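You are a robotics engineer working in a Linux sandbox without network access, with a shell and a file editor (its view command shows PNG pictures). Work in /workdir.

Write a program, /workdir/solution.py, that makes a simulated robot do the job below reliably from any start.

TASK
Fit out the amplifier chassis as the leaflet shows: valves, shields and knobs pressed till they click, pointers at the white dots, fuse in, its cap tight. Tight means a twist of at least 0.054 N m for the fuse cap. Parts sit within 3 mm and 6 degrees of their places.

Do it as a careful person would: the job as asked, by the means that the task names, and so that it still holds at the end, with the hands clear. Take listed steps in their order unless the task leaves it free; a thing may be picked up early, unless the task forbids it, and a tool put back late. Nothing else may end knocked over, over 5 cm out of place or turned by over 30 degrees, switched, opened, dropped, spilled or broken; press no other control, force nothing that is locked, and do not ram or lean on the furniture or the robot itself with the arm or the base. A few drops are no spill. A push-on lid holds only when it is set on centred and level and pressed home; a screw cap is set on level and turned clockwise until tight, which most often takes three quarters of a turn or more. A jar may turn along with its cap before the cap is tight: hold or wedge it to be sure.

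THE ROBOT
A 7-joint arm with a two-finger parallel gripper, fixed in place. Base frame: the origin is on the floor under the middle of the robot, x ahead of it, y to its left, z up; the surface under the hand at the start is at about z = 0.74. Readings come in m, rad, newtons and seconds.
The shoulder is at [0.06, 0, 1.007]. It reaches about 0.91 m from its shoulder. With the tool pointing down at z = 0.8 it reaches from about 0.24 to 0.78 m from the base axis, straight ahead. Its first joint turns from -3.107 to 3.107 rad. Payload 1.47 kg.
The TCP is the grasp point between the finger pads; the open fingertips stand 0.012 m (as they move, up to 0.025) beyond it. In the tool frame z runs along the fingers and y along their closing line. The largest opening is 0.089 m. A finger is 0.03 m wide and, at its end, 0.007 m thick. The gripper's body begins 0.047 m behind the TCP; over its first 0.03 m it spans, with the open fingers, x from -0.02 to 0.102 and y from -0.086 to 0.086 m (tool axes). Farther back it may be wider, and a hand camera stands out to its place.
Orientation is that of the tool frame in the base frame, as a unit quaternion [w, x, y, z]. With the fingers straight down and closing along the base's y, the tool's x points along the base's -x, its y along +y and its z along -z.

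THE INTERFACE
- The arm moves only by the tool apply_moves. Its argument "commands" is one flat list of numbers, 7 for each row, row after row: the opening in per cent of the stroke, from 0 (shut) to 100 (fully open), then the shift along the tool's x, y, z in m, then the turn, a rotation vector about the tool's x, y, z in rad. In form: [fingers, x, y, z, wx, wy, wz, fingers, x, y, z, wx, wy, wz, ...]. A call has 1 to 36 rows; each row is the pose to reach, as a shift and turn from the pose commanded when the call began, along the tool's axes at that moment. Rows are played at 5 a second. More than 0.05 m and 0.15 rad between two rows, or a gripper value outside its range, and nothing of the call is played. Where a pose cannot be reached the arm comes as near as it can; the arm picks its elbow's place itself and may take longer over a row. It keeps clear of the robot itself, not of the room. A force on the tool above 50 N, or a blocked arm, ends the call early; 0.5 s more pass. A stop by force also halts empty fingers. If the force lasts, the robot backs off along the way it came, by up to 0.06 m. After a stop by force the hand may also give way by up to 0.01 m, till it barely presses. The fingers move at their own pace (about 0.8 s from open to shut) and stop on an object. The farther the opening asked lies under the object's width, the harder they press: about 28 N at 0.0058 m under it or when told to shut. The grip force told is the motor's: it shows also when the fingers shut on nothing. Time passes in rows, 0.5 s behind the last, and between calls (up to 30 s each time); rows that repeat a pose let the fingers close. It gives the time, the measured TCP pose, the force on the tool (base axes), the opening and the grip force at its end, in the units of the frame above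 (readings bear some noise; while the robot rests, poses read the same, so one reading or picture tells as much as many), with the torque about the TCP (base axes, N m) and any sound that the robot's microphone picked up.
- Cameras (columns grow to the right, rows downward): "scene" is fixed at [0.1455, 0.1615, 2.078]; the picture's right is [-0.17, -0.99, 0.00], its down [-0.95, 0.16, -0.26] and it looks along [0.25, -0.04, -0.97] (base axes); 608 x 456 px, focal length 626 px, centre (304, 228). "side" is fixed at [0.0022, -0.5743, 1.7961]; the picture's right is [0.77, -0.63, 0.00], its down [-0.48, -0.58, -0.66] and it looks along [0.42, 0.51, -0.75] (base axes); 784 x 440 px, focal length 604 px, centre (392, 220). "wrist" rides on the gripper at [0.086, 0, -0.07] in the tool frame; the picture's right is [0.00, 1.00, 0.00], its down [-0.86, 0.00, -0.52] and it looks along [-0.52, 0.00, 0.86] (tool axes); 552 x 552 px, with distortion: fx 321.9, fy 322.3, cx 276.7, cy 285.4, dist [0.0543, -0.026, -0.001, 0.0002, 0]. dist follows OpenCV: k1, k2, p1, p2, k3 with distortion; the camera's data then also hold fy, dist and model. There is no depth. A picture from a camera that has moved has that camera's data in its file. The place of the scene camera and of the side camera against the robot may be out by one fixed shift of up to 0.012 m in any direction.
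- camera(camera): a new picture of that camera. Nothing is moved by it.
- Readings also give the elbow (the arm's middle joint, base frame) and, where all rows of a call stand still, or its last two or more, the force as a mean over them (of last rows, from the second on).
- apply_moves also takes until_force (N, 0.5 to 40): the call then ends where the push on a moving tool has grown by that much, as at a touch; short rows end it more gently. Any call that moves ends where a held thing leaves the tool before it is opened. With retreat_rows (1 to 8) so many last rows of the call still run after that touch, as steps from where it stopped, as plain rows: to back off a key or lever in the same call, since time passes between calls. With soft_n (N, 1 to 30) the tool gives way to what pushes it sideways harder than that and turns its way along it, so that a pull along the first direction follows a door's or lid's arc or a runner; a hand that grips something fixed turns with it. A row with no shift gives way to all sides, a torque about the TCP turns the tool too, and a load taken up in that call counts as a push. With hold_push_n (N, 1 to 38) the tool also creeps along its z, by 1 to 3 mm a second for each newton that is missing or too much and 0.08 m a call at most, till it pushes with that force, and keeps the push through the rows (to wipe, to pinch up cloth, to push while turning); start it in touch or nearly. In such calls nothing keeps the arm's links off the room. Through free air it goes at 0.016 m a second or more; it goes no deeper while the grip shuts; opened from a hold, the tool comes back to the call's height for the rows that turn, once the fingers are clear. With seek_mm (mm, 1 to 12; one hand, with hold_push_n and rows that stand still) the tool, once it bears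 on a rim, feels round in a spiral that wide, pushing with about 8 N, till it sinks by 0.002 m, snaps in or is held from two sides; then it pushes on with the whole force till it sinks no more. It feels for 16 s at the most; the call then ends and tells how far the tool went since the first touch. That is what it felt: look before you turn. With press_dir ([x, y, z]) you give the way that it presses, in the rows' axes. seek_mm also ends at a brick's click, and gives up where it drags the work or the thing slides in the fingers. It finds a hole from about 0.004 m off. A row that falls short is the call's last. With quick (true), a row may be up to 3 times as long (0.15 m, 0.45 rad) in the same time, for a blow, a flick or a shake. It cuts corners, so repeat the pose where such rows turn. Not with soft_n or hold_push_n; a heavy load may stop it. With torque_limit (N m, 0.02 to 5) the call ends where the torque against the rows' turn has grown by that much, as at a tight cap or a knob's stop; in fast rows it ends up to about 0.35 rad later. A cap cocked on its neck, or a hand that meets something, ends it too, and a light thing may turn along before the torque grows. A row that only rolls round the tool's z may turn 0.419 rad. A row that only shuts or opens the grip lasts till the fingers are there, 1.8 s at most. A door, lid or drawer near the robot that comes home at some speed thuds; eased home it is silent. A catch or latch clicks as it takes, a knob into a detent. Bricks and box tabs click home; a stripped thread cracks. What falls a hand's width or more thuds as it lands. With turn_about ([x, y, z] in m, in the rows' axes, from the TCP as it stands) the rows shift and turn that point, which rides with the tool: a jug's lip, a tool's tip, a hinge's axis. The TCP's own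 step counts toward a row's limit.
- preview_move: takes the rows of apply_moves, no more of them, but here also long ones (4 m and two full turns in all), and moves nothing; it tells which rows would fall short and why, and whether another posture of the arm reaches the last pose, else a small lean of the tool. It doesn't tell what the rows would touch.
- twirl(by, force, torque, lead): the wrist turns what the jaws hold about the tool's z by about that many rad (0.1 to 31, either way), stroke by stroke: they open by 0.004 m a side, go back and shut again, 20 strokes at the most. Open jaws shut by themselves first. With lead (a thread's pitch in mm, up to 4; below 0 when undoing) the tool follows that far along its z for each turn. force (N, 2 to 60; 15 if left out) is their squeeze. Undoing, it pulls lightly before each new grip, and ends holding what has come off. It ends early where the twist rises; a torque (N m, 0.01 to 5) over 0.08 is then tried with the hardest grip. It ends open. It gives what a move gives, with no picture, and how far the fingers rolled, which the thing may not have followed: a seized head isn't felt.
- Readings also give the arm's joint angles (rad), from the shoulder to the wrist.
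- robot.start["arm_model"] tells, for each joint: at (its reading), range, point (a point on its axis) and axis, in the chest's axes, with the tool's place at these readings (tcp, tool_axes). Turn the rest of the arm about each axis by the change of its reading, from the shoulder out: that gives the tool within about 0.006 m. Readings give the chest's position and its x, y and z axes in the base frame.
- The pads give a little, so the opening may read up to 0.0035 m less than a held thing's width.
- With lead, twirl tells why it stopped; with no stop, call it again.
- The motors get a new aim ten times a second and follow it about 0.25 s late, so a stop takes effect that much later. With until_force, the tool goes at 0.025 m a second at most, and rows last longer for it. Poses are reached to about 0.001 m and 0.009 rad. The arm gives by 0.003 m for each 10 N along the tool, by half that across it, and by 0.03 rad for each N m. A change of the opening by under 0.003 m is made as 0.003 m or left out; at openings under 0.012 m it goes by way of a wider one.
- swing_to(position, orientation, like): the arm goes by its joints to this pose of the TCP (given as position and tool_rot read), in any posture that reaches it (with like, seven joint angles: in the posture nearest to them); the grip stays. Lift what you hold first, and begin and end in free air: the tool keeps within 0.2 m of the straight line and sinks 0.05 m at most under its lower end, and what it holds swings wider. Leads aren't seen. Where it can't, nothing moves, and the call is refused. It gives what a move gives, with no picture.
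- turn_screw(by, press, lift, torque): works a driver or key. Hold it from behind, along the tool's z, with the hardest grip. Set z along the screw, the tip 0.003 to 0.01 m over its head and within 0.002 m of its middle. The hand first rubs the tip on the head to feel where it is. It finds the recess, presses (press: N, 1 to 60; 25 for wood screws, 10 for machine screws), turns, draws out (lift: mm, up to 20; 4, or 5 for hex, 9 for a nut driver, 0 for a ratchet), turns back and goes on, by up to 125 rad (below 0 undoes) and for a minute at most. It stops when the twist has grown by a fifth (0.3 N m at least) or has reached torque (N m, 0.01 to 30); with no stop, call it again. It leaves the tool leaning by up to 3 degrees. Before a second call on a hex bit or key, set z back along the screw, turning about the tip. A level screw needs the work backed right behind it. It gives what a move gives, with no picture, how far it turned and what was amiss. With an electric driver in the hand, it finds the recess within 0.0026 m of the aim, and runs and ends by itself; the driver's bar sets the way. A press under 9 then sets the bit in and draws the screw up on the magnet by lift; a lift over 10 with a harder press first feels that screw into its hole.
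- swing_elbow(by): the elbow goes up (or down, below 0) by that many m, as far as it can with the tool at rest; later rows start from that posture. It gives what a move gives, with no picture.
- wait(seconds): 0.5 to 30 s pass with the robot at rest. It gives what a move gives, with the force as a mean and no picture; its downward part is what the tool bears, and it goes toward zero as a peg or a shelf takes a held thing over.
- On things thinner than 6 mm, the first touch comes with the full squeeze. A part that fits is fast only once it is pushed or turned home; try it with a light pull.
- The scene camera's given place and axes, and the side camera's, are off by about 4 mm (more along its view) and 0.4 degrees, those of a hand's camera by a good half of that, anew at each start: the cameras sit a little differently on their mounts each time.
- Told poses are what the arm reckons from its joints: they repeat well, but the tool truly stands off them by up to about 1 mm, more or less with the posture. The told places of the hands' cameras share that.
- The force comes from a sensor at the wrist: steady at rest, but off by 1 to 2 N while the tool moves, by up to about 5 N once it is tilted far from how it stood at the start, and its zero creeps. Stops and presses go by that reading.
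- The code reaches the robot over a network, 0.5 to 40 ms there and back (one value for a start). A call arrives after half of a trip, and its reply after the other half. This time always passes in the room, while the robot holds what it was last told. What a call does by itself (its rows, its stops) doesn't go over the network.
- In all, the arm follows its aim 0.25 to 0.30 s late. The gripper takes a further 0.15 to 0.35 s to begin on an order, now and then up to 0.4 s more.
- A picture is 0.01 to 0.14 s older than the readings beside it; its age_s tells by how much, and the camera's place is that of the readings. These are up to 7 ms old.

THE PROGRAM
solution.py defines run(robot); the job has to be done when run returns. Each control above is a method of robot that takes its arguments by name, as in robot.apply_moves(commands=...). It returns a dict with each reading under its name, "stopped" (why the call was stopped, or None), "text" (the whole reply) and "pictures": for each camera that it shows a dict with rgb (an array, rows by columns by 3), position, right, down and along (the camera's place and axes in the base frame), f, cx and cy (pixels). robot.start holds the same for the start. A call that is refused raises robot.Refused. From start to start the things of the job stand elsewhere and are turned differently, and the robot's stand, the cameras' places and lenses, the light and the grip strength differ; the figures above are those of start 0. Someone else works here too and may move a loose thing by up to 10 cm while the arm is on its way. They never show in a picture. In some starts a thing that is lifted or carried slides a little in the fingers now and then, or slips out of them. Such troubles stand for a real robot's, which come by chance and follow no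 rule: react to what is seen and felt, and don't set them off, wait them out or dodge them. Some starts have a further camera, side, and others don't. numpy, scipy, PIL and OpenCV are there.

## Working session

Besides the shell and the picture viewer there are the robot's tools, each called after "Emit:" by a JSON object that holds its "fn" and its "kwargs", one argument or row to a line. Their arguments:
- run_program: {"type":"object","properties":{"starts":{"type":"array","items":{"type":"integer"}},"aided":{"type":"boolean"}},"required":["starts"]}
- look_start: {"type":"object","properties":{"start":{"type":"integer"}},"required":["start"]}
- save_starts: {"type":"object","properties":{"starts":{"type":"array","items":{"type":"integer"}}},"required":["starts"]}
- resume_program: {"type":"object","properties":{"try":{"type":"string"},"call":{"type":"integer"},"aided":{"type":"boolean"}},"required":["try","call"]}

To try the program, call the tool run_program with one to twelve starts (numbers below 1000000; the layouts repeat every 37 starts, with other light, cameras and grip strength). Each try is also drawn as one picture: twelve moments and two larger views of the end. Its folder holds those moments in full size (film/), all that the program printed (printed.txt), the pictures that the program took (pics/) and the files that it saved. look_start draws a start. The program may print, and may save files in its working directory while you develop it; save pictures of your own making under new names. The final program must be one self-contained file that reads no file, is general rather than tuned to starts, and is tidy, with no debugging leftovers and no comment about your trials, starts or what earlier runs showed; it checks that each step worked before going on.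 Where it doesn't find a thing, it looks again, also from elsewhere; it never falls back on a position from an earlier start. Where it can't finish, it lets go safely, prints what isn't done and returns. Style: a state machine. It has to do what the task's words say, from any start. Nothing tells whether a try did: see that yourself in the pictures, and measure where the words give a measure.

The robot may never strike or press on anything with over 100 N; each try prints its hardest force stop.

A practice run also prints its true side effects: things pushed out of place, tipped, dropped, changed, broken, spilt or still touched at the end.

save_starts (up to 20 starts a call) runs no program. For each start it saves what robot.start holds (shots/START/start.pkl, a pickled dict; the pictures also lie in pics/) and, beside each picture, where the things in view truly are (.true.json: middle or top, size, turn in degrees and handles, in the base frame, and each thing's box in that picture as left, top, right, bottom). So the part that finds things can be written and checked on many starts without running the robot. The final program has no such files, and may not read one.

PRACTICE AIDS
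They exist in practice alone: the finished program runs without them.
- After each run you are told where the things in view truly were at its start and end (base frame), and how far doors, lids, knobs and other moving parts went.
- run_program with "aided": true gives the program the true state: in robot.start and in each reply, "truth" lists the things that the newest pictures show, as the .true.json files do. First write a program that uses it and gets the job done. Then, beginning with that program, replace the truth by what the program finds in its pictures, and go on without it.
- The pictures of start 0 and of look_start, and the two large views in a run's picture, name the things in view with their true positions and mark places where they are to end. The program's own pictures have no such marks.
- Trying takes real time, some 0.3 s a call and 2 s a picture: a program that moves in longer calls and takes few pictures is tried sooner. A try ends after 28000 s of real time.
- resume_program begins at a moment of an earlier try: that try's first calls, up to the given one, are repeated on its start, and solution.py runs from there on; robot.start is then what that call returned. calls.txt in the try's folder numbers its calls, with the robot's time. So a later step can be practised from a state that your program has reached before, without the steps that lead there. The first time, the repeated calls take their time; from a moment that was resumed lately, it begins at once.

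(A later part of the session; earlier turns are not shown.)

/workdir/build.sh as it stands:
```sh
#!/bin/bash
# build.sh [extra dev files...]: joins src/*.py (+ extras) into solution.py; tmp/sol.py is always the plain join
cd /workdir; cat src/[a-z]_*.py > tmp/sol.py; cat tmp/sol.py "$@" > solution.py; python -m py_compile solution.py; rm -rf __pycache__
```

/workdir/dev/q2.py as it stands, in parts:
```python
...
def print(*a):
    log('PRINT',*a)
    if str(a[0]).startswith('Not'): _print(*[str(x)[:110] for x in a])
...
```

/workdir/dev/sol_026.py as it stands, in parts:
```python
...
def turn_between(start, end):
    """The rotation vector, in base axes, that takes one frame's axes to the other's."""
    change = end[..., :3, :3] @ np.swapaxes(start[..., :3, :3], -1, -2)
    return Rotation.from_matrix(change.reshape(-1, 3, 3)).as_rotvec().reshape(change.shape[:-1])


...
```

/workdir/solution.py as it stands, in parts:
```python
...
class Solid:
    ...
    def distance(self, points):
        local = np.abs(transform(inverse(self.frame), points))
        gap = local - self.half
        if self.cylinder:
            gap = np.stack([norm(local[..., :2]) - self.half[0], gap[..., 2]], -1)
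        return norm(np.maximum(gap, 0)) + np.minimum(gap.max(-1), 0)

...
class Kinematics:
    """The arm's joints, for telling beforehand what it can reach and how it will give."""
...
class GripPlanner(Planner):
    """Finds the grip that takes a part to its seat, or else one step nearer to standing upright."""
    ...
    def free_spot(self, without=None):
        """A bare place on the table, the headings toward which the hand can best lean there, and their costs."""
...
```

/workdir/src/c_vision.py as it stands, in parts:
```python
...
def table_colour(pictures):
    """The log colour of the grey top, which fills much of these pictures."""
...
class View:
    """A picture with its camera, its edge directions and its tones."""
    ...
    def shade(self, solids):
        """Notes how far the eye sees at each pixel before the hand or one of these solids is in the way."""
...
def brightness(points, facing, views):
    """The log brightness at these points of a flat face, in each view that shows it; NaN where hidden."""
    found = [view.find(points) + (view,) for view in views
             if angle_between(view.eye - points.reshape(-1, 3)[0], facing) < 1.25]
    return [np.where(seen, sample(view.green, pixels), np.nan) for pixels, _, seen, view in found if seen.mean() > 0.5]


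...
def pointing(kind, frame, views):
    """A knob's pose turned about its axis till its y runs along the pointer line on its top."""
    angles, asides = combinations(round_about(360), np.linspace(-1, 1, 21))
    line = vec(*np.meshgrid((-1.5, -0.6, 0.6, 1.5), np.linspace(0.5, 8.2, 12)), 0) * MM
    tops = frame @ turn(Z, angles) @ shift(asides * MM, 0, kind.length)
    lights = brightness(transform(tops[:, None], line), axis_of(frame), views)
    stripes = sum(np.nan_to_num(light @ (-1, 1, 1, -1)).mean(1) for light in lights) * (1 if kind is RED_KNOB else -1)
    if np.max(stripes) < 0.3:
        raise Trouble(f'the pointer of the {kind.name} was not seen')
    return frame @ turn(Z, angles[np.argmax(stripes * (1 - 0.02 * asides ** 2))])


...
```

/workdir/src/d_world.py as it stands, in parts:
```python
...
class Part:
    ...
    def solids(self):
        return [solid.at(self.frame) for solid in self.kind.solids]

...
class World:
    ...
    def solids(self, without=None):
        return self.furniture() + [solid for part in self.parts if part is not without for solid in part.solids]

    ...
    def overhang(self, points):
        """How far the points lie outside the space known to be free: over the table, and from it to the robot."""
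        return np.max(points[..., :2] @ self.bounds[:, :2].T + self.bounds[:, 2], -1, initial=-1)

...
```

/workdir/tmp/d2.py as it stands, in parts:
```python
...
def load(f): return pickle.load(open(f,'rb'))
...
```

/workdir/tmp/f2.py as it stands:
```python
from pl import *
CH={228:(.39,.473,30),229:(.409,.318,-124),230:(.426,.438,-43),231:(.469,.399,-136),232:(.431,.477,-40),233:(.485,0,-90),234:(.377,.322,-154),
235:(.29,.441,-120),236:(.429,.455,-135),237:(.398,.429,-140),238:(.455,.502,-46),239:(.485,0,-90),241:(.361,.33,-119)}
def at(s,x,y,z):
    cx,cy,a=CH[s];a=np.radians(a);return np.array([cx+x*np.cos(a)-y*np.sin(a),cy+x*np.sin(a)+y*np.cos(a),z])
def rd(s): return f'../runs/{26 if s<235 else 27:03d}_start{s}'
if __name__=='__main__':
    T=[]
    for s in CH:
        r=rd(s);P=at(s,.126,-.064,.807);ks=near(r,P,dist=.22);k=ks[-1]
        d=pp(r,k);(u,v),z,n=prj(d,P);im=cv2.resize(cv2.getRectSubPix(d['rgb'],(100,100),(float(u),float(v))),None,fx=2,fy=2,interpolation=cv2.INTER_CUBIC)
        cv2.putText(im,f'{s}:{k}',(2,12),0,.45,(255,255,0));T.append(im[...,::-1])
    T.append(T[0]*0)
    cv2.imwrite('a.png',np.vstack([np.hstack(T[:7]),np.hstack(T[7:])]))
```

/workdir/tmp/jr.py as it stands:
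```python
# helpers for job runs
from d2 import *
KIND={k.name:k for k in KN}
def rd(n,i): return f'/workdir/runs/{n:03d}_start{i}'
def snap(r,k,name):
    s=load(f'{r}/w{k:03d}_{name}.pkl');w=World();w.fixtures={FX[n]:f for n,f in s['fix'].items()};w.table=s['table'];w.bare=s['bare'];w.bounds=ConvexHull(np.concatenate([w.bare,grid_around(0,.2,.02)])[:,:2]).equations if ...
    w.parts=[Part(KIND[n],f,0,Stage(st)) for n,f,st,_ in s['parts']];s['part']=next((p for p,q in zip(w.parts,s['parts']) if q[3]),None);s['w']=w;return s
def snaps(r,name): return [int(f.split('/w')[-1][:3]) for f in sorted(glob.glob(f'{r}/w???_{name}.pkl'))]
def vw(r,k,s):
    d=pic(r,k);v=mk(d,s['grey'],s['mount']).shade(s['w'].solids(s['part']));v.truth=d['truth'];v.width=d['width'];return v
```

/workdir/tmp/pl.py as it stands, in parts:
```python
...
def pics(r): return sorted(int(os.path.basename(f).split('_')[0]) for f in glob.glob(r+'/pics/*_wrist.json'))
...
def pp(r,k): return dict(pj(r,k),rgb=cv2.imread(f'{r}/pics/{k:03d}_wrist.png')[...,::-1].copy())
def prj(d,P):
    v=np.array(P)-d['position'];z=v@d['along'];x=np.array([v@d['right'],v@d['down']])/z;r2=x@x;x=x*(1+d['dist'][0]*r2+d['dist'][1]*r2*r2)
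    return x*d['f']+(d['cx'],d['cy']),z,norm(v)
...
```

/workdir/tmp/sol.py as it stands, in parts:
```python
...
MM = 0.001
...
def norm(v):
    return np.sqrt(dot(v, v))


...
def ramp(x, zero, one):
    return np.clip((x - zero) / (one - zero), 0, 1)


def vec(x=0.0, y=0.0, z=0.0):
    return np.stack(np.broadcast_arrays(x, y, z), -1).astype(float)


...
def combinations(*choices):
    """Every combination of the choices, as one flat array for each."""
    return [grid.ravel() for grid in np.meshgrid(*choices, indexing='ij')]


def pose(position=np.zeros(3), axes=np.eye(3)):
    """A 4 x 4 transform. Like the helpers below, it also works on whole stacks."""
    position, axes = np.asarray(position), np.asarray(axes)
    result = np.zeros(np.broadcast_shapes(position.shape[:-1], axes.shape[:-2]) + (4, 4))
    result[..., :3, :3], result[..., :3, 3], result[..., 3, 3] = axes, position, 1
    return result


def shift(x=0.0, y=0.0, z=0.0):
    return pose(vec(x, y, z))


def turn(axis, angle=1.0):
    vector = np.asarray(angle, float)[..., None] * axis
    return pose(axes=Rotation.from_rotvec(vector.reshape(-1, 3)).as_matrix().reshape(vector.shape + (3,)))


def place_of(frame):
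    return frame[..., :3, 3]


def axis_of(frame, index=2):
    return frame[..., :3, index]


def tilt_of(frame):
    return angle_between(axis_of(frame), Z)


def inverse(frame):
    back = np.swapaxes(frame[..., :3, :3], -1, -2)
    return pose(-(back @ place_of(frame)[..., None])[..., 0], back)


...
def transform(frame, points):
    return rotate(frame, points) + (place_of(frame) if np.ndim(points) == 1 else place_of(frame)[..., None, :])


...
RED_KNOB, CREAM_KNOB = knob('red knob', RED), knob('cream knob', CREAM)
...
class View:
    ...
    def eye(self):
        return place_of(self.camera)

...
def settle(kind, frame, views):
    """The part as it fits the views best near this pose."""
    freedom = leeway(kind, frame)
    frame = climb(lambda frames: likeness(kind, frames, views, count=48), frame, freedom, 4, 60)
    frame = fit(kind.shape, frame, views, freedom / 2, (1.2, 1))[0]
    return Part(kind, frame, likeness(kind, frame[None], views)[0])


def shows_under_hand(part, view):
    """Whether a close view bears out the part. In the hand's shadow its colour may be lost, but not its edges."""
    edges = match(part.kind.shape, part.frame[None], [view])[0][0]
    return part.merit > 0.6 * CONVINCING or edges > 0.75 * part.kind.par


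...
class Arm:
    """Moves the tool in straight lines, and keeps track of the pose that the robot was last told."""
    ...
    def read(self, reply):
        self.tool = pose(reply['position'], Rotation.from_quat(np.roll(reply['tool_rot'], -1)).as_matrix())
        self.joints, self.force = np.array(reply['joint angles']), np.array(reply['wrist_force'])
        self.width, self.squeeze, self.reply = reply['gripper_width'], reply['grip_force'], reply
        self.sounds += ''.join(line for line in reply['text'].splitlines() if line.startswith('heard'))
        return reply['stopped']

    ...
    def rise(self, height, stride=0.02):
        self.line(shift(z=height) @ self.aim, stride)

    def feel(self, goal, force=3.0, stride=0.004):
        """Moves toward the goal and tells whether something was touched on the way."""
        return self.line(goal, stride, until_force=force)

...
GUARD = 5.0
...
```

View /workdir/tmp/a.png

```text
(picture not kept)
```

```bash
cd /workdir/tmp
sed -n '175,181p' ../src/c_vision.py; cat > f4.py <<'EOF'
# collects close views of seated knobs with their true yaw
from f2 import *
END={228:(27,29),229:(-123,-123),230:(-42,-43),231:(-134,-136),232:(-39,-41),233:(-92,-91),234:(-155,-154),235:(-122,-124),236:(-140,-133),237:(-139,-140),238:(-45,-47),239:(-90,-93),241:(-120,-119)}
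LAST={228:(477,557),229:(498,542),230:(578,629),231:(543,589),232:(475,521),233:(484,538),234:(532,578),235:(532,615),236:(582,630),237:(456,500),238:(635,685),239:(553,604),241:(537,577)}
C=[]
for s in CH:
    r=rd(s);grey=table_colour([pp(r,j) for j in pics(r)[:8]])
    for i,(kind,x) in enumerate(((RED_KNOB,-.122),(CREAM_KNOB,-.061))):
        C.append((f'{s}:{LAST[s][i]}',kind.name,pp(r,LAST[s][i]),grey,at(s,x,-.064,.798),END[s][i]))
    if s==231:
        for k in (507,513): C.append((f'{s}:{k}','red knob',pp(r,k),grey,at(s,-.122,-.064,.798),-134))
for r in sorted(glob.glob('../runs/02[0345]_start*')+glob.glob('../runs/01[89]_start*')):
    fs=sorted(glob.glob(r+'/v???.pkl'));grey=None
    for f in fs:
        d=load(f)
        if 'dist' not in d or not d.get('truth'): continue
        for t in d['truth']:
            if 'knob' in t['name'] and abs(t['centre'][2]-.8075)<.002:
                P=np.array(t['centre'])+(0,0,.01);(u,v),z,n=prj({k:np.array(d[k]) for k in ('position','along','right','down','dist','f','cx','cy')},P)
                if 0<z and n<.17 and abs(u-d['cx'])<12 and 230<v<380 and norm((place_of(d['tool'])-P)[:2])<.01:
                    if grey is None: grey=table_colour([pic(r,int(g[-7:-4])) for g in fs[1:8]])
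                    C.append((f"{r.split('/')[-1]}:{f[-7:-4]}",t['name'],pic(r,int(f[-7:-4])),grey,np.r_[P[:2],.798],t['yaw']))
print(len(C));pickle.dump(C,open('knobs.pkl','wb'))
EOF
python f4.py; cat > f5.py <<'EOF'
from f2 import *
C=load('knobs.pkl');rng=np.random.default_rng(0)
def variant(kind,frame,views,across,weights,along,prior):
    angles, asides = combinations(np.radians(np.arange(-20,20.1,1)), np.linspace(-1, 1, 21))
    line = vec(*np.meshgrid(across, along), 0) * MM
    tops = frame @ turn(Z, angles) @ shift(asides * MM, 0, kind.length)
    lights = brightness(transform(tops[:, None], line), axis_of(frame), views)
    stripes = sum(np.nan_to_num(light @ weights).mean(1) for light in lights) * (1 if kind is RED_KNOB else -1)
    return angles[np.argmax(stripes * (1 - prior * asides ** 2))],stripes.max()
def cosf(h,n=16):
    x=(np.arange(n)+.5-n/2)*2*h/n;w=np.cos(np.pi*x/h);return x,w*4/abs(w).sum()
V={'old':((-1.5,-.6,.6,1.5),np.array((-1,1,1,-1)),np.linspace(.5,8.2,12),.02)}
for h in (1.4,1.7,2.0,2.3):
    for prior in (.02,0): V[f'cos{h} p{prior}']=(*cosf(h),np.linspace(.5,8.2,12),prior)
V['cos2 short']=(*cosf(2),np.linspace(1,7.5,12),0)
V['cos2 n12']=(*cosf(2,12),np.linspace(.5,8.2,12),0)
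E={k:[] for k in V};S={k:[] for k in V}
for name,kn,d,grey,P,yaw in C:
    kind=KIND[kn];view=View(d,grey).shade([])
    for rep in range(2):
        off=rng.uniform(-.05,.05);seen=settle(kind,pose(P+rng.normal(0,.0006,3))@turn(Z,np.radians(yaw)+off),[view])
        for k,a in V.items():
            e,s=variant(kind,seen.frame,[view],*a);E[k].append(np.degrees(e+off));S[k].append(s)
for k in V:
    e=np.array(E[k]);s=np.array(S[k]);ok=s>.3
    print(f'{k:14s} n {ok.sum()}/{len(e)} mean {e[ok].mean():+.2f} sd {e[ok].std():.2f} p99 {np.percentile(abs(e[ok]),99):.1f} max {abs(e[ok]).max():.1f} {C[np.argmax(abs(e)*ok)//2][0]} strength med {np.median(s):.2f} low',np.sort(s)[:10:2])
EOF
python f5.py
```

```text
def brightness(points, facing, views):
    """The log brightness at these points of a flat face, in each view that shows it; NaN where hidden."""
    found = [view.find(points) + (view,) for view in views
             if angle_between(view.eye - points.reshape(-1, 3)[0], facing) < 1.25]
    return [np.where(seen, sample(view.green, pixels), np.nan) for pixels, _, seen, view in found if seen.mean() > 0.5]


202
old            n 396/404 mean -0.15 sd 0.92 p99 2.7 max 3.2 025_start222:065 strength med 1.55 low [0.02 0.09 0.15 0.28 0.35]
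cos1.4 p0.02   n 393/404 mean -0.15 sd 1.67 p99 5.6 max 12.7 025_start222:066 strength med 1.06 low [0.05 0.08 0.13 0.18 0.2 ]
cos1.4 p0      n 393/404 mean -0.14 sd 1.69 p99 5.6 max 12.7 025_start222:066 strength med 1.06 low [0.05 0.08 0.13 0.18 0.2 ]
cos1.7 p0.02   n 395/404 mean -0.07 sd 1.09 p99 3.5 max 6.7 025_start222:066 strength med 1.48 low [0.03 0.09 0.18 0.25 0.29]
cos1.7 p0      n 395/404 mean -0.12 sd 1.10 p99 3.7 max 6.7 025_start222:066 strength med 1.48 low [0.03 0.09 0.18 0.25 0.29]
cos2.0 p0.02   n 398/404 mean -0.07 sd 0.84 p99 2.3 max 3.8 231:507 strength med 1.78 low [0.01 0.08 0.21 0.3  0.35]
cos2.0 p0      n 398/404 mean -0.07 sd 0.89 p99 3.2 max 3.8 231:507 strength med 1.78 low [0.01 0.08 0.21 0.3  0.35]
cos2.3 p0.02   n 398/404 mean -0.05 sd 0.89 p99 2.3 max 3.2 025_start222:065 strength med 1.91 low [0.02 0.08 0.24 0.34 0.38]
cos2.3 p0      n 398/404 mean -0.07 sd 0.92 p99 2.7 max 3.3 019_start33:153 strength med 1.91 low [0.02 0.08 0.24 0.34 0.38]
cos2 short     n 396/404 mean -0.06 sd 0.84 p99 2.2 max 2.5 023_start213:141 strength med 1.86 low [0.02 0.09 0.1  0.17 0.35]
cos2 n12       n 398/404 mean -0.13 sd 0.87 p99 2.3 max 4.8 231:507 strength med 1.77 low [0.01 0.08 0.21 0.3  0.35]
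```

```bash
cd /workdir/tmp; python - <<'EOF'
s=open('f5.py').read()
s=s.replace("def variant(kind,frame,views,across,weights,along,prior):","def variant(kind,frame,views,across,weights,along,prior,soft):")
s=s.replace("    return angles[np.argmax(stripes * (1 - prior * asides ** 2))],stripes.max()","    m=stripes * (1 - prior * asides ** 2)\n    return (np.average(angles,weights=ramp(m/m.max(),soft,1)) if soft else angles[np.argmax(m)]),stripes.max()")
a=s.index("V={");b=s.index("E={")
s=s[:a]+'''V={}
for soft in (0,.97,.94,.9):
    V[f'old s{soft}']=((-1.5,-.6,.6,1.5),np.array((-1,1,1,-1)),np.linspace(.5,8.2,12),.02,soft)
    V[f'wide s{soft}']=((-1.7,-.5,.5,1.7),np.array((-1,1,1,-1)),np.linspace(.5,8.2,16),.02,soft)
    V[f'cos s{soft}']=(*cosf(2.1),np.linspace(.5,8.2,16),.02,soft)
'''+s[b:]
open('f5.py','w').write(s)
EOF
python f5.py
```

```text
old s0         n 396/404 mean -0.15 sd 0.92 p99 2.7 max 3.2 025_start222:065 strength med 1.55 low [0.02 0.09 0.15 0.28 0.35]
wide s0        n 398/404 mean -0.06 sd 0.90 p99 2.2 max 5.2 231:507 strength med 1.90 low [0.02 0.09 0.21 0.32 0.39]
cos s0         n 397/404 mean -0.06 sd 0.85 p99 2.3 max 3.8 231:507 strength med 1.85 low [0.02 0.08 0.2  0.3  0.37]
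old s0.97      n 396/404 mean -0.11 sd 0.69 p99 2.0 max 2.8 025_start222:065 strength med 1.55 low [0.02 0.09 0.15 0.28 0.35]
wide s0.97     n 398/404 mean -0.05 sd 0.69 p99 1.8 max 4.4 231:507 strength med 1.90 low [0.02 0.09 0.21 0.32 0.39]
cos s0.97      n 397/404 mean -0.06 sd 0.66 p99 2.0 max 3.9 231:507 strength med 1.85 low [0.02 0.08 0.2  0.3  0.37]
old s0.94      n 396/404 mean -0.10 sd 0.65 p99 1.9 max 2.6 025_start222:065 strength med 1.55 low [0.02 0.09 0.15 0.28 0.35]
wide s0.94     n 398/404 mean -0.05 sd 0.68 p99 1.8 max 4.4 231:507 strength med 1.90 low [0.02 0.09 0.21 0.32 0.39]
cos s0.94      n 397/404 mean -0.06 sd 0.67 p99 2.0 max 4.0 231:507 strength med 1.85 low [0.02 0.08 0.2  0.3  0.37]
old s0.9       n 396/404 mean -0.07 sd 0.64 p99 1.9 max 2.4 025_start222:065 strength med 1.55 low [0.02 0.09 0.15 0.28 0.35]
wide s0.9      n 398/404 mean -0.05 sd 0.69 p99 2.0 max 4.4 231:507 strength med 1.90 low [0.02 0.09 0.21 0.32 0.39]
cos s0.9       n 397/404 mean -0.04 sd 0.69 p99 1.9 max 3.9 231:507 strength med 1.85 low [0.02 0.08 0.2  0.3  0.37]
```

```bash
cd /workdir && python - <<'EOF'
p='src/c_vision.py';s=open(p).read()
old="    return frame @ turn(Z, angles[np.argmax(stripes * (1 - 0.02 * asides ** 2))])\n"
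new="    stripes *= 1 - 0.02 * asides ** 2\n    return frame @ turn(Z, np.angle(ramp(stripes / stripes.max(), 0.9, 1) @ np.exp(1j * angles)))\n"
if old in s: open(p,'w').write(s.replace(old,new))
EOF
./build.sh
cd tmp; cat > f6.py <<'EOF'
from f2 import *
C=load('knobs.pkl');rng=np.random.default_rng(1);E=[];miss=[]
for name,kn,d,grey,P,yaw in C:
    kind=KIND[kn];view=View(d,grey).shade([]);true=pose(P)@turn(Z,np.radians(yaw))
    seen=settle(kind,pose(P+rng.normal(0,.0006,3))@turn(Z,rng.uniform(-3,3)),[view])
    try: E.append((np.degrees(turn_between(true,pointing(kind,seen.frame,[view]))[2]),name))
    except Trouble: miss.append(name)
e=np.array([x[0] for x in E]);print(len(e),e.mean(),e.std(),sorted(E,key=lambda x:-abs(x[0]))[:4],miss)
EOF
python f6.py; grep -n "pointing(" ../src/*.py; sed -n '166,190p' ../src/h_eyes.py; cat ../dev/hook.py | head -50 | cut -c1-200
```

```text
201 1.545066731445259 16.40600891047844 [(np.float64(168.98701592806705), '019_start57:083'), (np.float64(161.0185576666734), '019_start57:077'), (np.float64(-3.819634447958751), '231:507'), (np.float64(-2.5036356475481014), '025_start222:065')] ['231:513']
../src/c_vision.py:194:def pointing(kind, frame, views):
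../src/h_eyes.py:181:                part.frame = pointing(kind, seen.frame, views) if kind in KNOBS and seen.upright else seen.frame
../src/i_job.py:195:            error = turn_between(pointing(knob, seen.frame, [view]), seat)[2]
    def inspect(self, part):
        """Looks closely at a part, in doubt from two more sides, and corrects its pose.

        Returns the views, or none if it is not there.
        """
        kind, way, views = part.kind, axis_of(part.frame) * (1, 1, 0), []
        if norm(way) < 0.5:
            way = 0.5 * np.cross(Z, unit(part.middle * (1, 1, 0)))
        way = way * (1.0 if kind.mouth else 0.5) * np.sign(way @ (place_of(self.arm.tool) - part.middle))
        for lean in (way, 0.7 * unit(np.cross(Z, way))):
            views += [view for side in (lean, -lean) for view in self.look_at(part.middle, Z + side, part, 0.17)]
            self.world.check_furniture(views)
            seen = recognise(kind, part.frame, views)
            merits = [seen.merit] + [0.7 * likeness(kind, seen.frame[None], [view])[0] for view in views]
            if max(merits) > 0.8 * CONVINCING:
                part.frame = pointing(kind, seen.frame, views) if kind in KNOBS and seen.upright else seen.frame
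                return views
        return []


# ---- dev hook
import pickle as _pk, time as _t, traceback as _tb
np.set_printoptions(precision=2,suppress=True,linewidth=200)
_LOG=open('log.txt','w');_N={'pic':0,'call':0,'clock':0}
def log(*a): _LOG.write('[%d c%d p%d] '%(_N['clock'],_N['call'],_N['pic'])+' '.join(map(str,a))+'\n'); _LOG.flush()
TRUTH=[]
_pic=Observer.picture
def _picture(self,camera='wrist'):
    o=self.robot.camera(camera=camera);_N['call']+=1
    d=dict(o['pictures'][camera],tool=self.arm.tool,width=self.arm.width)
    TRUTH[:]=o.get('truth') or []
    e=dict(d,truth=o.get('truth'),cam=camera,q=self.arm.joints);e['rgb']=cv2.imencode('.jpg',d['rgb'][...,::-1],[cv2.IMWRITE_JPEG_QUALITY,98,cv2.IMWRITE_JPEG_SAMPLING_FACTOR,cv2.IMWRITE_JPEG_SAMPLING_
    _N['pic']+=1;_pk.dump(e,open('v%03d.pkl'%_N['pic'],'wb'));return d
Observer.picture=_picture
_read=Arm.read
_MV=open('moves.txt','w')
def _rd(self,reply):
    r=_read(self,reply);_N['clock']=reply['clock'];_N['call']+=hasattr(self,'aim')
    ex=[l for l in reply['text'].split('\n') if l.split(':')[0] not in('clock','position','tool_rot','wrist_force','torque','gripper_width','grip_force','joint angles','elbow','chest position','chest 
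    _MV.write(f"c{_N['call']} t{reply['clock']:.1f} p{place_of(self.tool)*1000} f{self.force} tq{reply['torque']} w{self.width*1000:.1f} g{self.squeeze} q{self.joints} {[e[:260] if 'as was asked' not 
    return r
Arm.read=_rd
```

```bash
cd /workdir/tmp && rm -f a.png && cat > f7.py <<'EOF'
from f2 import *
C=load('knobs.pkl');T=[]
for name,kn,d,grey,P,yaw in C:
    if name.startswith('019_start57') or name in('231:507','231:513','025_start222:065','025_start222:066'):
        (u,v),z,n=prj({k:np.array(d[k]) for k in ('position','along','right','down','dist','f','cx','cy')},P+(0,0,.019))
        im=cv2.resize(cv2.getRectSubPix(np.ascontiguousarray(d['rgb']),(100,100),(float(u),float(v))),None,fx=2,fy=2,interpolation=cv2.INTER_CUBIC)
        cv2.putText(im,name[-9:]+f' {yaw:.0f}',(2,12),0,.45,(255,255,0));T.append(im[...,::-1])
while len(T)%6:T.append(T[0]*0)
cv2.imwrite('a.png',np.vstack([np.hstack(T[i:i+6]) for i in range(0,len(T),6)]))
EOF
python f7.py; grep -v Done ../runs/019_start57/printed.txt | head -5
```

```text
steps left 0 t 1196.6
```

View /workdir/tmp/a.png

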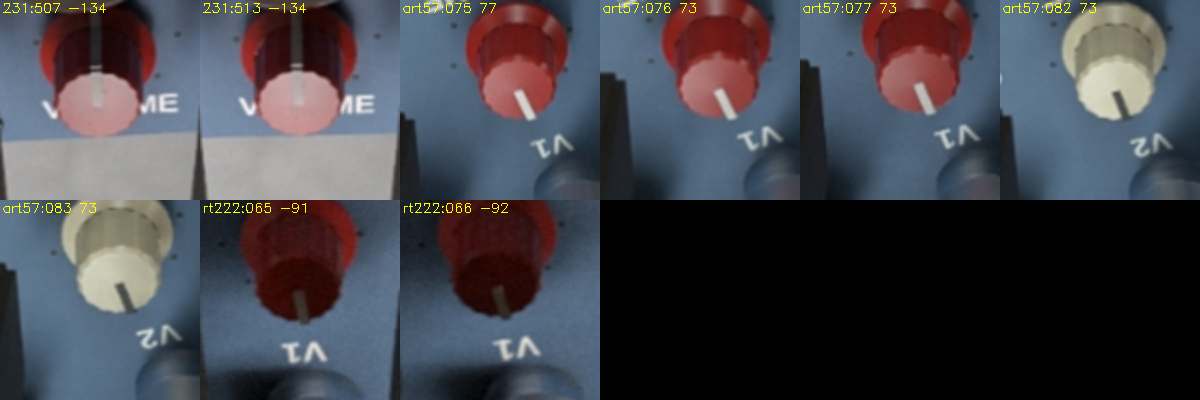

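```bash
cd /workdir/tmp && cat > f6.py <<'EOF'
from f2 import *
C=load('knobs.pkl');rng=np.random.default_rng(1)
r='../runs/019_start57';mount=load(sorted(glob.glob(r+'/w*.pkl'))[-1])['mount']
for name,kn,d,grey,P,yaw in C:
  if name in('019_start57:083','019_start57:077'):
    for label,m in (('raw',np.eye(4)),('calibrated',mount)):
        kind=KIND[kn];view=View(d,grey,m).shade([]);true=pose(P)@turn(Z,np.radians(yaw));o=[]
        for rep in range(25):
            seen=settle(kind,pose(P+rng.normal(0,.0006,3))@turn(Z,rng.uniform(-3,3)),[view])
            try: e=np.degrees(turn_between(true,pointing(kind,seen.frame,[view]))[2])
            except Trouble: e=999
            o.append((e,shows_under_hand(seen,view),seen.merit))
        o=np.array(o);bad=abs(o[:,0])>3
        print(name,label,'bad',bad.sum(),'bad past gate',int(o[bad,1].sum()),'merit bad',o[bad,2][:5],'good',o[~bad,2].mean().round(2),'max err good',abs(o[~bad,0]).max().round(1))
EOF
python f6.py
cd /workdir && cat > dev/diag.py <<'EOF'


def run(robot):
    np.set_printoptions(precision=1,suppress=True,linewidth=200)
    arm=Arm(robot)
    def tell(what):
        o=robot.camera(camera='wrist')
        t=[t for t in o.get('truth') or [] if 'shield' in t['name']]
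        t=min(t,key=lambda t:norm(np.array(t['centre'])-place_of(arm.tool))) if t else None
        print(what,'t',round(o['clock'],1),'tcp',place_of(arm.tool)*1000,'tilt',round(180-np.degrees(tilt_of(arm.tool))),'w',round(arm.width*1000,1),'g',arm.squeeze,'middle in tool',transform(inverse(arm.tool),np.array(t['centre']))*1000 if t else None)
    arm.opening=arm.width-0.006
    tell('start')
    for i in range(5):
        try: arm.rise(.03,.03)
        except Trouble as e: print(e)
        tell('up')
EOF
./build.sh dev/diag.py; sed -n '19,41p' src/g_grip.py; sed -n '250,254p' src/b_shapes.py
```

```text
019_start57:077 raw bad 21 bad past gate 0 merit bad [0.31 0.32 0.31 0.32 0.3 ] good 0.84 max err good 0.5
019_start57:077 calibrated bad 0 bad past gate 0 merit bad [] good 1.2 max err good 0.3
019_start57:083 raw bad 4 bad past gate 0 merit bad [0.26 0.23 0.27 0.23] good 0.89 max err good 1.6
019_start57:083 calibrated bad 0 bad past gate 0 merit bad [] good 1.31 max err good 0.4
def side_grips(kind, low, high, radius):
    """Grips across one cylinder of a part, from any slant; a corner of each pad bites past its axis."""
    tip = fingertip(2 * radius)
    slant, side, bite, height = combinations(
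        np.radians([0, 15, 30, 38, 45, 60, 75, 90, 105, 120, 135, 150, 180]), (-1, 1),
        np.array([min(2.5, 0.72 * radius / MM), 7, 8.5, 11, 15.5, 22]) * MM, np.linspace(0, kind.length + 0.014, 18))
    frames, height = turn(Y, np.pi - side * slant), np.where(np.cos(slant) < 0, kind.length - height, height)
    deeper = vec(side * np.cos(slant), 0, np.sin(slant))
    corner = vec(15.5 * MM * np.sign(deeper[:, 0]), 0, tip)
    frames[:, :3, 3] = corner - deeper * bite[:, None] - axis_of(frames) * height[:, None]
    heights = np.linspace(low, high, 60)
    spine = transform(frames, vec(z=heights))
    held = (abs(spine[..., 0]) < 15 * MM) & (abs(spine[..., 2] - tip + 19.5 * MM) < 18.5 * MM)
    contact, wanted = held.mean(1) * (high - low), min(0.02, 0.85 * (high - low))
    cost = (0.5 * slant + 4 * ramp(contact, wanted, 0) + abs(heights[held.argmax(1)] / MM - kind.hold) / 25
            + 2 * ramp(bite / MM, 10, 0) + abs(bite / MM - 15.5) / 20)
    usable = np.flatnonzero(contact > min(0.4 * wanted, 0.7 * radius, 7 * MM))
    points = np.concatenate([part_points(kind) + Z * margin for margin in (-1.5 * MM, 1.5 * MM)])
    usable = usable[clearance(frames[usable], points, hand_solids(2 * radius)) > -0.2 * MM]
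    return [Grip(frames[k], 2 * radius, 2 * kind.radius + 6 * MM, cost[k]) for k in usable]


@functools.cache
def fingertip(width):
    """How far the fingertips stand beyond the TCP; they swing forward as the jaws shut."""
    return np.sqrt(0.055 ** 2 - (width / 2 - 0.009) ** 2) - 0.030
```

Emit:
{"fn": "resume_program", "kwargs": {
  "try": "027_start240",
  "call": 294,
  "aided": true
}}

```text
start 240: the program crashed; ended at 586 s after 1 calls; force stops 0; side effects: va shield0 is still touched; picture: runs/028_start240/film.png
truly, at the start (base frame, m): amplifier chassis middle [0.377, 0.388, 0.796], turned -131.0 degrees; amplifier fuse middle [0.519, 0.175, 0.761], turned -45.0 degrees; small valve middle [0.32, 0.586, 0.751], turned -134.0 degrees; small valve middle [0.173, 0.642, 0.784], turned -44.0 degrees; small valve middle [0.178, 0.546, 0.784], turned -44.0 degrees; valve shield middle [0.631, 0.343, 0.754], turned 68.0 degrees; valve shield middle [0.658, 0.216, 0.787], turned -45.0 degrees; black output valve middle [0.218, 0.688, 0.795], turned -44.0 degrees; black output valve middle [0.056, 0.61, 0.756], turned 146.0 degrees; brown rectifier valve middle [0.223, 0.593, 0.792], turned -44.0 degrees; red knob middle [0.612, 0.169, 0.766], turned 5.0 degrees; cream knob middle [0.519, 0.27, 0.751], turned -138.0 degrees; fuse cap middle [0.568, 0.126, 0.767], turned -45.0 degrees; fittings block middle [0.587, 0.194, 0.748], turned -45.0 degrees; amplifier leaflet middle [0.591, 0.692, 0.873], turned -53.0 degrees
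truly, at the end (base frame, m): amplifier chassis middle [0.377, 0.388, 0.796], turned -131.0 degrees; amplifier fuse middle [0.519, 0.175, 0.761], turned -45.0 degrees; small valve middle [0.372, 0.392, 0.825], turned 109.0 degrees; small valve middle [0.413, 0.439, 0.825], turned -177.0 degrees; small valve middle [0.453, 0.485, 0.825], turned -161.0 degrees; valve shield middle [0.65, -0.039, 0.754], turned 175.0 degrees; valve shield middle [0.452, 0.485, 0.827], turned -159.0 degrees; black output valve middle [0.218, 0.688, 0.795], turned -44.0 degrees; black output valve middle [0.056, 0.61, 0.756], turned 146.0 degrees; brown rectifier valve middle [0.223, 0.593, 0.792], turned -44.0 degrees; red knob middle [0.612, 0.169, 0.766], turned 5.0 degrees; cream knob middle [0.519, 0.27, 0.751], turned -138.0 degrees; fuse cap middle [0.568, 0.126, 0.767], turned -45.0 degrees; fittings block middle [0.587, 0.194, 0.748], turned -45.0 degrees; rubber stamp middle [0.99, -0.283, 0.899], turned -45.0 degrees
Traceback (most recent call last):
  File "solution.py", line 2017, in run
    tell('start')
    ~~~~^^^^^^^^^
  File "solution.py", line 2015, in tell
    print(what,'t',round(o['clock'],1),'tcp',place_of(arm.tool)*1000,'tilt',round(180-np.degrees(tilt_of(arm.tool))),'w',round(arm.width*1000,1),'g',arm.squeeze,'middle in tool',transform(inverse(arm.tool),np.array(t['centre']))*1000 if t else None)
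                         ~^^^^^^^^^
KeyError: 'clock'
```

```bash
cd /workdir && sed -i "s/round(o\['clock'\],1)/round(arm.reply['clock'],1)/" dev/diag.py && ./build.sh dev/diag.py
```

```text
(no output)
```

Emit:
{"fn": "resume_program", "kwargs": {
  "try": "027_start240",
  "call": 294,
  "aided": true
}}

```text
start 240: the program ran to its end; ended at 591 s after 11 calls; force stops 0; side effects: va shield0 is still touched; picture: runs/029_start240/film.png
truly, at the start (base frame, m): amplifier chassis middle [0.377, 0.388, 0.796], turned -131.0 degrees; amplifier fuse middle [0.519, 0.175, 0.761], turned -45.0 degrees; small valve middle [0.32, 0.586, 0.751], turned -134.0 degrees; small valve middle [0.173, 0.642, 0.784], turned -44.0 degrees; small valve middle [0.178, 0.546, 0.784], turned -44.0 degrees; valve shield middle [0.631, 0.343, 0.754], turned 68.0 degrees; valve shield middle [0.658, 0.216, 0.787], turned -45.0 degrees; black output valve middle [0.218, 0.688, 0.795], turned -44.0 degrees; black output valve middle [0.056, 0.61, 0.756], turned 146.0 degrees; brown rectifier valve middle [0.223, 0.593, 0.792], turned -44.0 degrees; red knob middle [0.612, 0.169, 0.766], turned 5.0 degrees; cream knob middle [0.519, 0.27, 0.751], turned -138.0 degrees; fuse cap middle [0.568, 0.126, 0.767], turned -45.0 degrees; fittings block middle [0.587, 0.194, 0.748], turned -45.0 degrees; amplifier leaflet middle [0.591, 0.692, 0.873], turned -53.0 degrees
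truly, at the end (base frame, m): amplifier chassis middle [0.377, 0.388, 0.796], turned -131.0 degrees; amplifier fuse middle [0.519, 0.175, 0.761], turned -45.0 degrees; small valve middle [0.372, 0.392, 0.825], turned 109.0 degrees; small valve middle [0.413, 0.439, 0.825], turned -177.0 degrees; small valve middle [0.453, 0.485, 0.825], turned -161.0 degrees; valve shield middle [0.65, -0.04, 0.904], turned 176.0 degrees; valve shield middle [0.452, 0.485, 0.827], turned -159.0 degrees; black output valve middle [0.218, 0.688, 0.795], turned -44.0 degrees; black output valve middle [0.056, 0.61, 0.756], turned 146.0 degrees; brown rectifier valve middle [0.223, 0.593, 0.792], turned -44.0 degrees; red knob middle [0.612, 0.169, 0.766], turned 5.0 degrees; cream knob middle [0.519, 0.27, 0.751], turned -138.0 degrees; fuse cap middle [0.568, 0.126, 0.767], turned -45.0 degrees; fittings block middle [0.587, 0.194, 0.748], turned -45.0 degrees; rubber stamp middle [0.99, -0.283, 0.899], turned -45.0 degrees
start t 585.6 tcp [648.1 -59.2 772.5] tilt 30 w 27.6 g 16.8 middle in tool [-8.3 -0.3 26.2]
up t 586.9 tcp [648.  -60.  802.2] tilt 30 w 27.6 g 16.6 middle in tool [-8.1  0.4 25.8]
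up t 587.9 tcp [647.9 -60.  832.2] tilt 30 w 27.6 g 16.3 middle in tool [-8.2 -0.7 25.8]
up t 588.9 tcp [648.2 -60.2 862. ] tilt 30 w 27.6 g 17.1 middle in tool [-8.5 -0.4 25.8]
up t 589.9 tcp [648.2 -59.7 892. ] tilt 30 w 27.6 g 16.5 middle in tool [-8.  -0.4 25.5]
up t 590.8 tcp [648.4 -60.  922.5] tilt 30 w 27.6 g 16.9 middle in tool [-8.  -0.2 26.1]
```

```bash
cd /workdir && ./build.sh && tail -3 solution.py
```

```text
def run(robot):
    Job(robot).run()
```

```bash
cd /workdir && python - <<'EOF'
s=open('dev/diag.py').read()
a=s.index("    for i in range(5)")
s=s[:a]+'''    print('tool axes',np.round(arm.tool[:3,:3].T,2).tolist())
    for i in range(6):
        try: arm.feel(shift(z=-.0199)@arm.aim,GUARD,.02)
        except Trouble as e: print(e)
        tell('down')
'''
open('dev/diag.py','w').write(s)
EOF
./build.sh dev/diag.py
```

```text
(no output)
```

Emit:
{"fn": "resume_program", "kwargs": {
  "try": "027_start240",
  "call": 298,
  "aided": true
}}

```text
start 240: the program ran to its end; ended at 602 s after 13 calls; force stops 0; side effects: none; picture: runs/030_start240/film.png
truly, at the start (base frame, m): amplifier chassis middle [0.377, 0.388, 0.796], turned -131.0 degrees; amplifier fuse middle [0.519, 0.175, 0.761], turned -45.0 degrees; small valve middle [0.32, 0.586, 0.751], turned -134.0 degrees; small valve middle [0.173, 0.642, 0.784], turned -44.0 degrees; small valve middle [0.178, 0.546, 0.784], turned -44.0 degrees; valve shield middle [0.631, 0.343, 0.754], turned 68.0 degrees; valve shield middle [0.658, 0.216, 0.787], turned -45.0 degrees; black output valve middle [0.218, 0.688, 0.795], turned -44.0 degrees; black output valve middle [0.056, 0.61, 0.756], turned 146.0 degrees; brown rectifier valve middle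 [0.223, 0.593, 0.792], turned -44.0 degrees; red knob middle [0.612, 0.169, 0.766], turned 5.0 degrees; cream knob middle [0.519, 0.27, 0.751], turned -138.0 degrees; fuse cap middle [0.568, 0.126, 0.767], turned -45.0 degrees; fittings block middle [0.587, 0.194, 0.748], turned -45.0 degrees; amplifier leaflet middle [0.591, 0.692, 0.873], turned -53.0 degrees
truly, at the end (base frame, m): amplifier chassis middle [0.377, 0.388, 0.796], turned -131.0 degrees; small valve middle [0.372, 0.392, 0.825], turned 109.0 degrees; small valve middle [0.413, 0.439, 0.825], turned -177.0 degrees; small valve middle [0.453, 0.485, 0.825], turned -161.0 degrees; valve shield middle [0.656, -0.043, 0.756], turned 165.0 degrees; valve shield middle [0.452, 0.485, 0.827], turned -159.0 degrees; black output valve middle [0.218, 0.688, 0.795], turned -44.0 degrees; black output valve middle [0.056, 0.61, 0.756], turned 146.0 degrees; brown rectifier valve middle [0.223, 0.593, 0.792], turned -44.0 degrees; red knob middle [0.612, 0.169, 0.766], turned 5.0 degrees; cream knob middle [0.519, 0.27, 0.751], turned -138.0 degrees; fuse cap middle [0.568, 0.126, 0.767], turned -45.0 degrees; fittings block middle [0.587, 0.194, 0.748], turned -45.0 degrees; rubber stamp middle [0.99, -0.283, 0.899], turned -45.0 degrees
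start t 593.6 tcp [670.1  17.  954.3] tilt 59 w 27.6 g 16.7 middle in tool [-8.2 -0.1 26. ]
tool axes [[-0.09, -0.5, 0.86], [-0.98, 0.17, -0.0], [-0.15, -0.85, -0.51]]
down t 595.0 tcp [670.3  16.7 934. ] tilt 60 w 27.6 g 16.6 middle in tool [-8.1  0.1 25.7]
down t 596.4 tcp [669.8  16.8 914. ] tilt 60 w 27.6 g 17.2 middle in tool [-8.1 -0.4 25.7]
down t 597.8 tcp [670.4  16.4 893.7] tilt 60 w 27.6 g 16.7 middle in tool [-8.4  0.1 26.6]
down t 599.2 tcp [670.3  16.2 874.4] tilt 60 w 27.6 g 16.5 middle in tool [-8.2  0.1 26.3]
down t 600.5 tcp [670.4  16.2 854.5] tilt 60 w 27.6 g 16.9 middle in tool [-8.3  0.2 26.3]
stopped in row 1: the held thing left the tool; the commanded pose is now the measured one
down t 602.1 tcp [670.3  16.1 834.4] tilt 60 w 20.8 g 0.1 middle in tool [-36.9   3.7  92. ]
```

```bash
cd /workdir && ./build.sh && tail -2 solution.py
```

```text
def run(robot):
    Job(robot).run()
```

```bash
cd /workdir
tail -2 solution.py; sed -n '193,205p' src/d_world.py; ls runs/025_start221 | grep "^w" | head -8; cd tmp; cat > f8.py <<'EOF'
from jr import *
seen={}
for r in sorted(glob.glob('/workdir/runs/0*_start*'))[::-1]:
    s=int(r.split('start')[1]);ws=sorted(glob.glob(r+'/w???_pick.pkl'))
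    if ws and s%37 not in seen: seen[s%37]=(r,int(ws[0].split('/w')[-1][:3]))
print(sorted(seen))
out=[]
for l,(r,k) in sorted(seen.items()):
    f=glob.glob(r+'/start.pkl')+glob.glob(f'/workdir/shots/{l}/start.pkl')
    try: s=snap(r,k,'pick')
    except Exception as e: continue
    w=s['w'];p=GripPlanner(Kinematics(load(f[0])),w);spot,h,st=p.free_spot(s['part'])
    out.append(f"{l}: edge {-w.overhang(spot[None])[0]*100:.0f} reach {norm((spot-p.kinematics.shoulder)[:2])*100:.0f} room {min(x.distance(spot[None])[0] for x in w.solids(s['part']))*100:.0f} strain {st.mean():.1f}")
print(' | '.join(out))
EOF
python f8.py
```

```text
def run(robot):
    Job(robot).run()
    def map_table(self, views):
        """Notes the places, a centimetre apart, where the views show the bare top of this table."""
        places = place_of(self.fixtures[CHASSIS]) + vec(*np.meshgrid(*[np.arange(-0.7, 0.7, 0.01)] * 2))
        grey, seen = np.sum([view.tone_match(places, GREY) for view in views], 0)
        covered = self.ground(places)[..., 2] > self.table + MM
        patches = cv2.connectedComponents(np.uint8((grey > 0.6 * seen) | covered))[1]
        self.bare = places[np.isin(patches, patches[covered]) & ~covered]
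        self.bounds = ConvexHull(np.concatenate([self.bare, grid_around(0, 0.2, 0.02)])[:, :2]).equations

    def overhang(self, points):
        """How far the points lie outside the space known to be free: over the table, and from it to the robot."""
        return np.max(points[..., :2] @ self.bounds[:, :2].T + self.bounds[:, 2], -1, initial=-1)

w026_choose.pkl
w026_survey.pkl
w028_inspect.pkl
w029_carry.pkl
w029_last_look.pkl
w029_pick.pkl
w030_check_chassis.pkl
w030_choose.pkl
[0, 1, 2, 3, 4, 5, 6, 7, 8, 9, 10, 11, 12, 13, 14, 15, 16, 17, 18, 19, 20, 21, 22, 23, 24, 25, 26, 27, 28, 29, 30, 31, 32, 33, 34, 35, 36]
0: edge 16 reach 51 room 17 strain 4.8 | 1: edge 14 reach 57 room 18 strain 5.0 | 2: edge 17 reach 47 room 16 strain 4.9 | 3: edge 32 reach 49 room 8 strain 4.9 | 4: edge 21 reach 60 room 12 strain 7.3 | 5: edge 20 reach 52 room 14 strain 5.9 | 6: edge 21 reach 60 room 9 strain 6.3 | 7: edge 20 reach 60 room 12 strain 7.4 | 8: edge 18 reach 61 room 11 strain 8.7 | 9: edge 41 reach 50 room 9 strain 7.1 | 10: edge 20 reach 60 room 12 strain 7.3 | 11: edge 10 reach 60 room 13 strain 7.6 | 12: edge 19 reach 58 room 12 strain 6.7 | 13: edge 13 reach 55 room 20 strain 4.6 | 14: edge 37 reach 43 room 7 strain 7.1 | 15: edge 20 reach 61 room 11 strain 8.2 | 16: edge 40 reach 48 room 11 strain 4.9 | 17: edge 16 reach 59 room 14 strain 5.9 | 18: edge 18 reach 57 room 12 strain 7.4 | 19: edge 19 reach 57 room 15 strain 6.2 | 20: edge 22 reach 60 room 11 strain 8.1 | 21: edge 14 reach 60 room 16 strain 6.3 | 22: edge 22 reach 59 room 12 strain 7.1 | 23: edge 14 reach 61 room 19 strain 6.0 | 24: edge 18 reach 57 room 12 strain 7.1 | 25: edge 13 reach 55 room 19 strain 4.6 | 26: edge 14 reach 61 room 13 strain 7.4 | 27: edge 12 reach 56 room 17 strain 6.2 | 28: edge 14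 reach 50 room 12 strain 5.9 | 29: edge 11 reach 57 room 19 strain 5.0 | 30: edge 14 reach 51 room 18 strain 5.8 | 31: edge 14 reach 52 room 19 strain 4.7 | 32: edge 22 reach 55 room 12 strain 5.8 | 33: edge 12 reach 52 room 17 strain 5.7 | 34: edge 13 reach 56 room 20 strain 4.7 | 35: edge 20 reach 60 room 10 strain 8.2 | 36: edge 31 reach 51 room 7 strain 4.7
```

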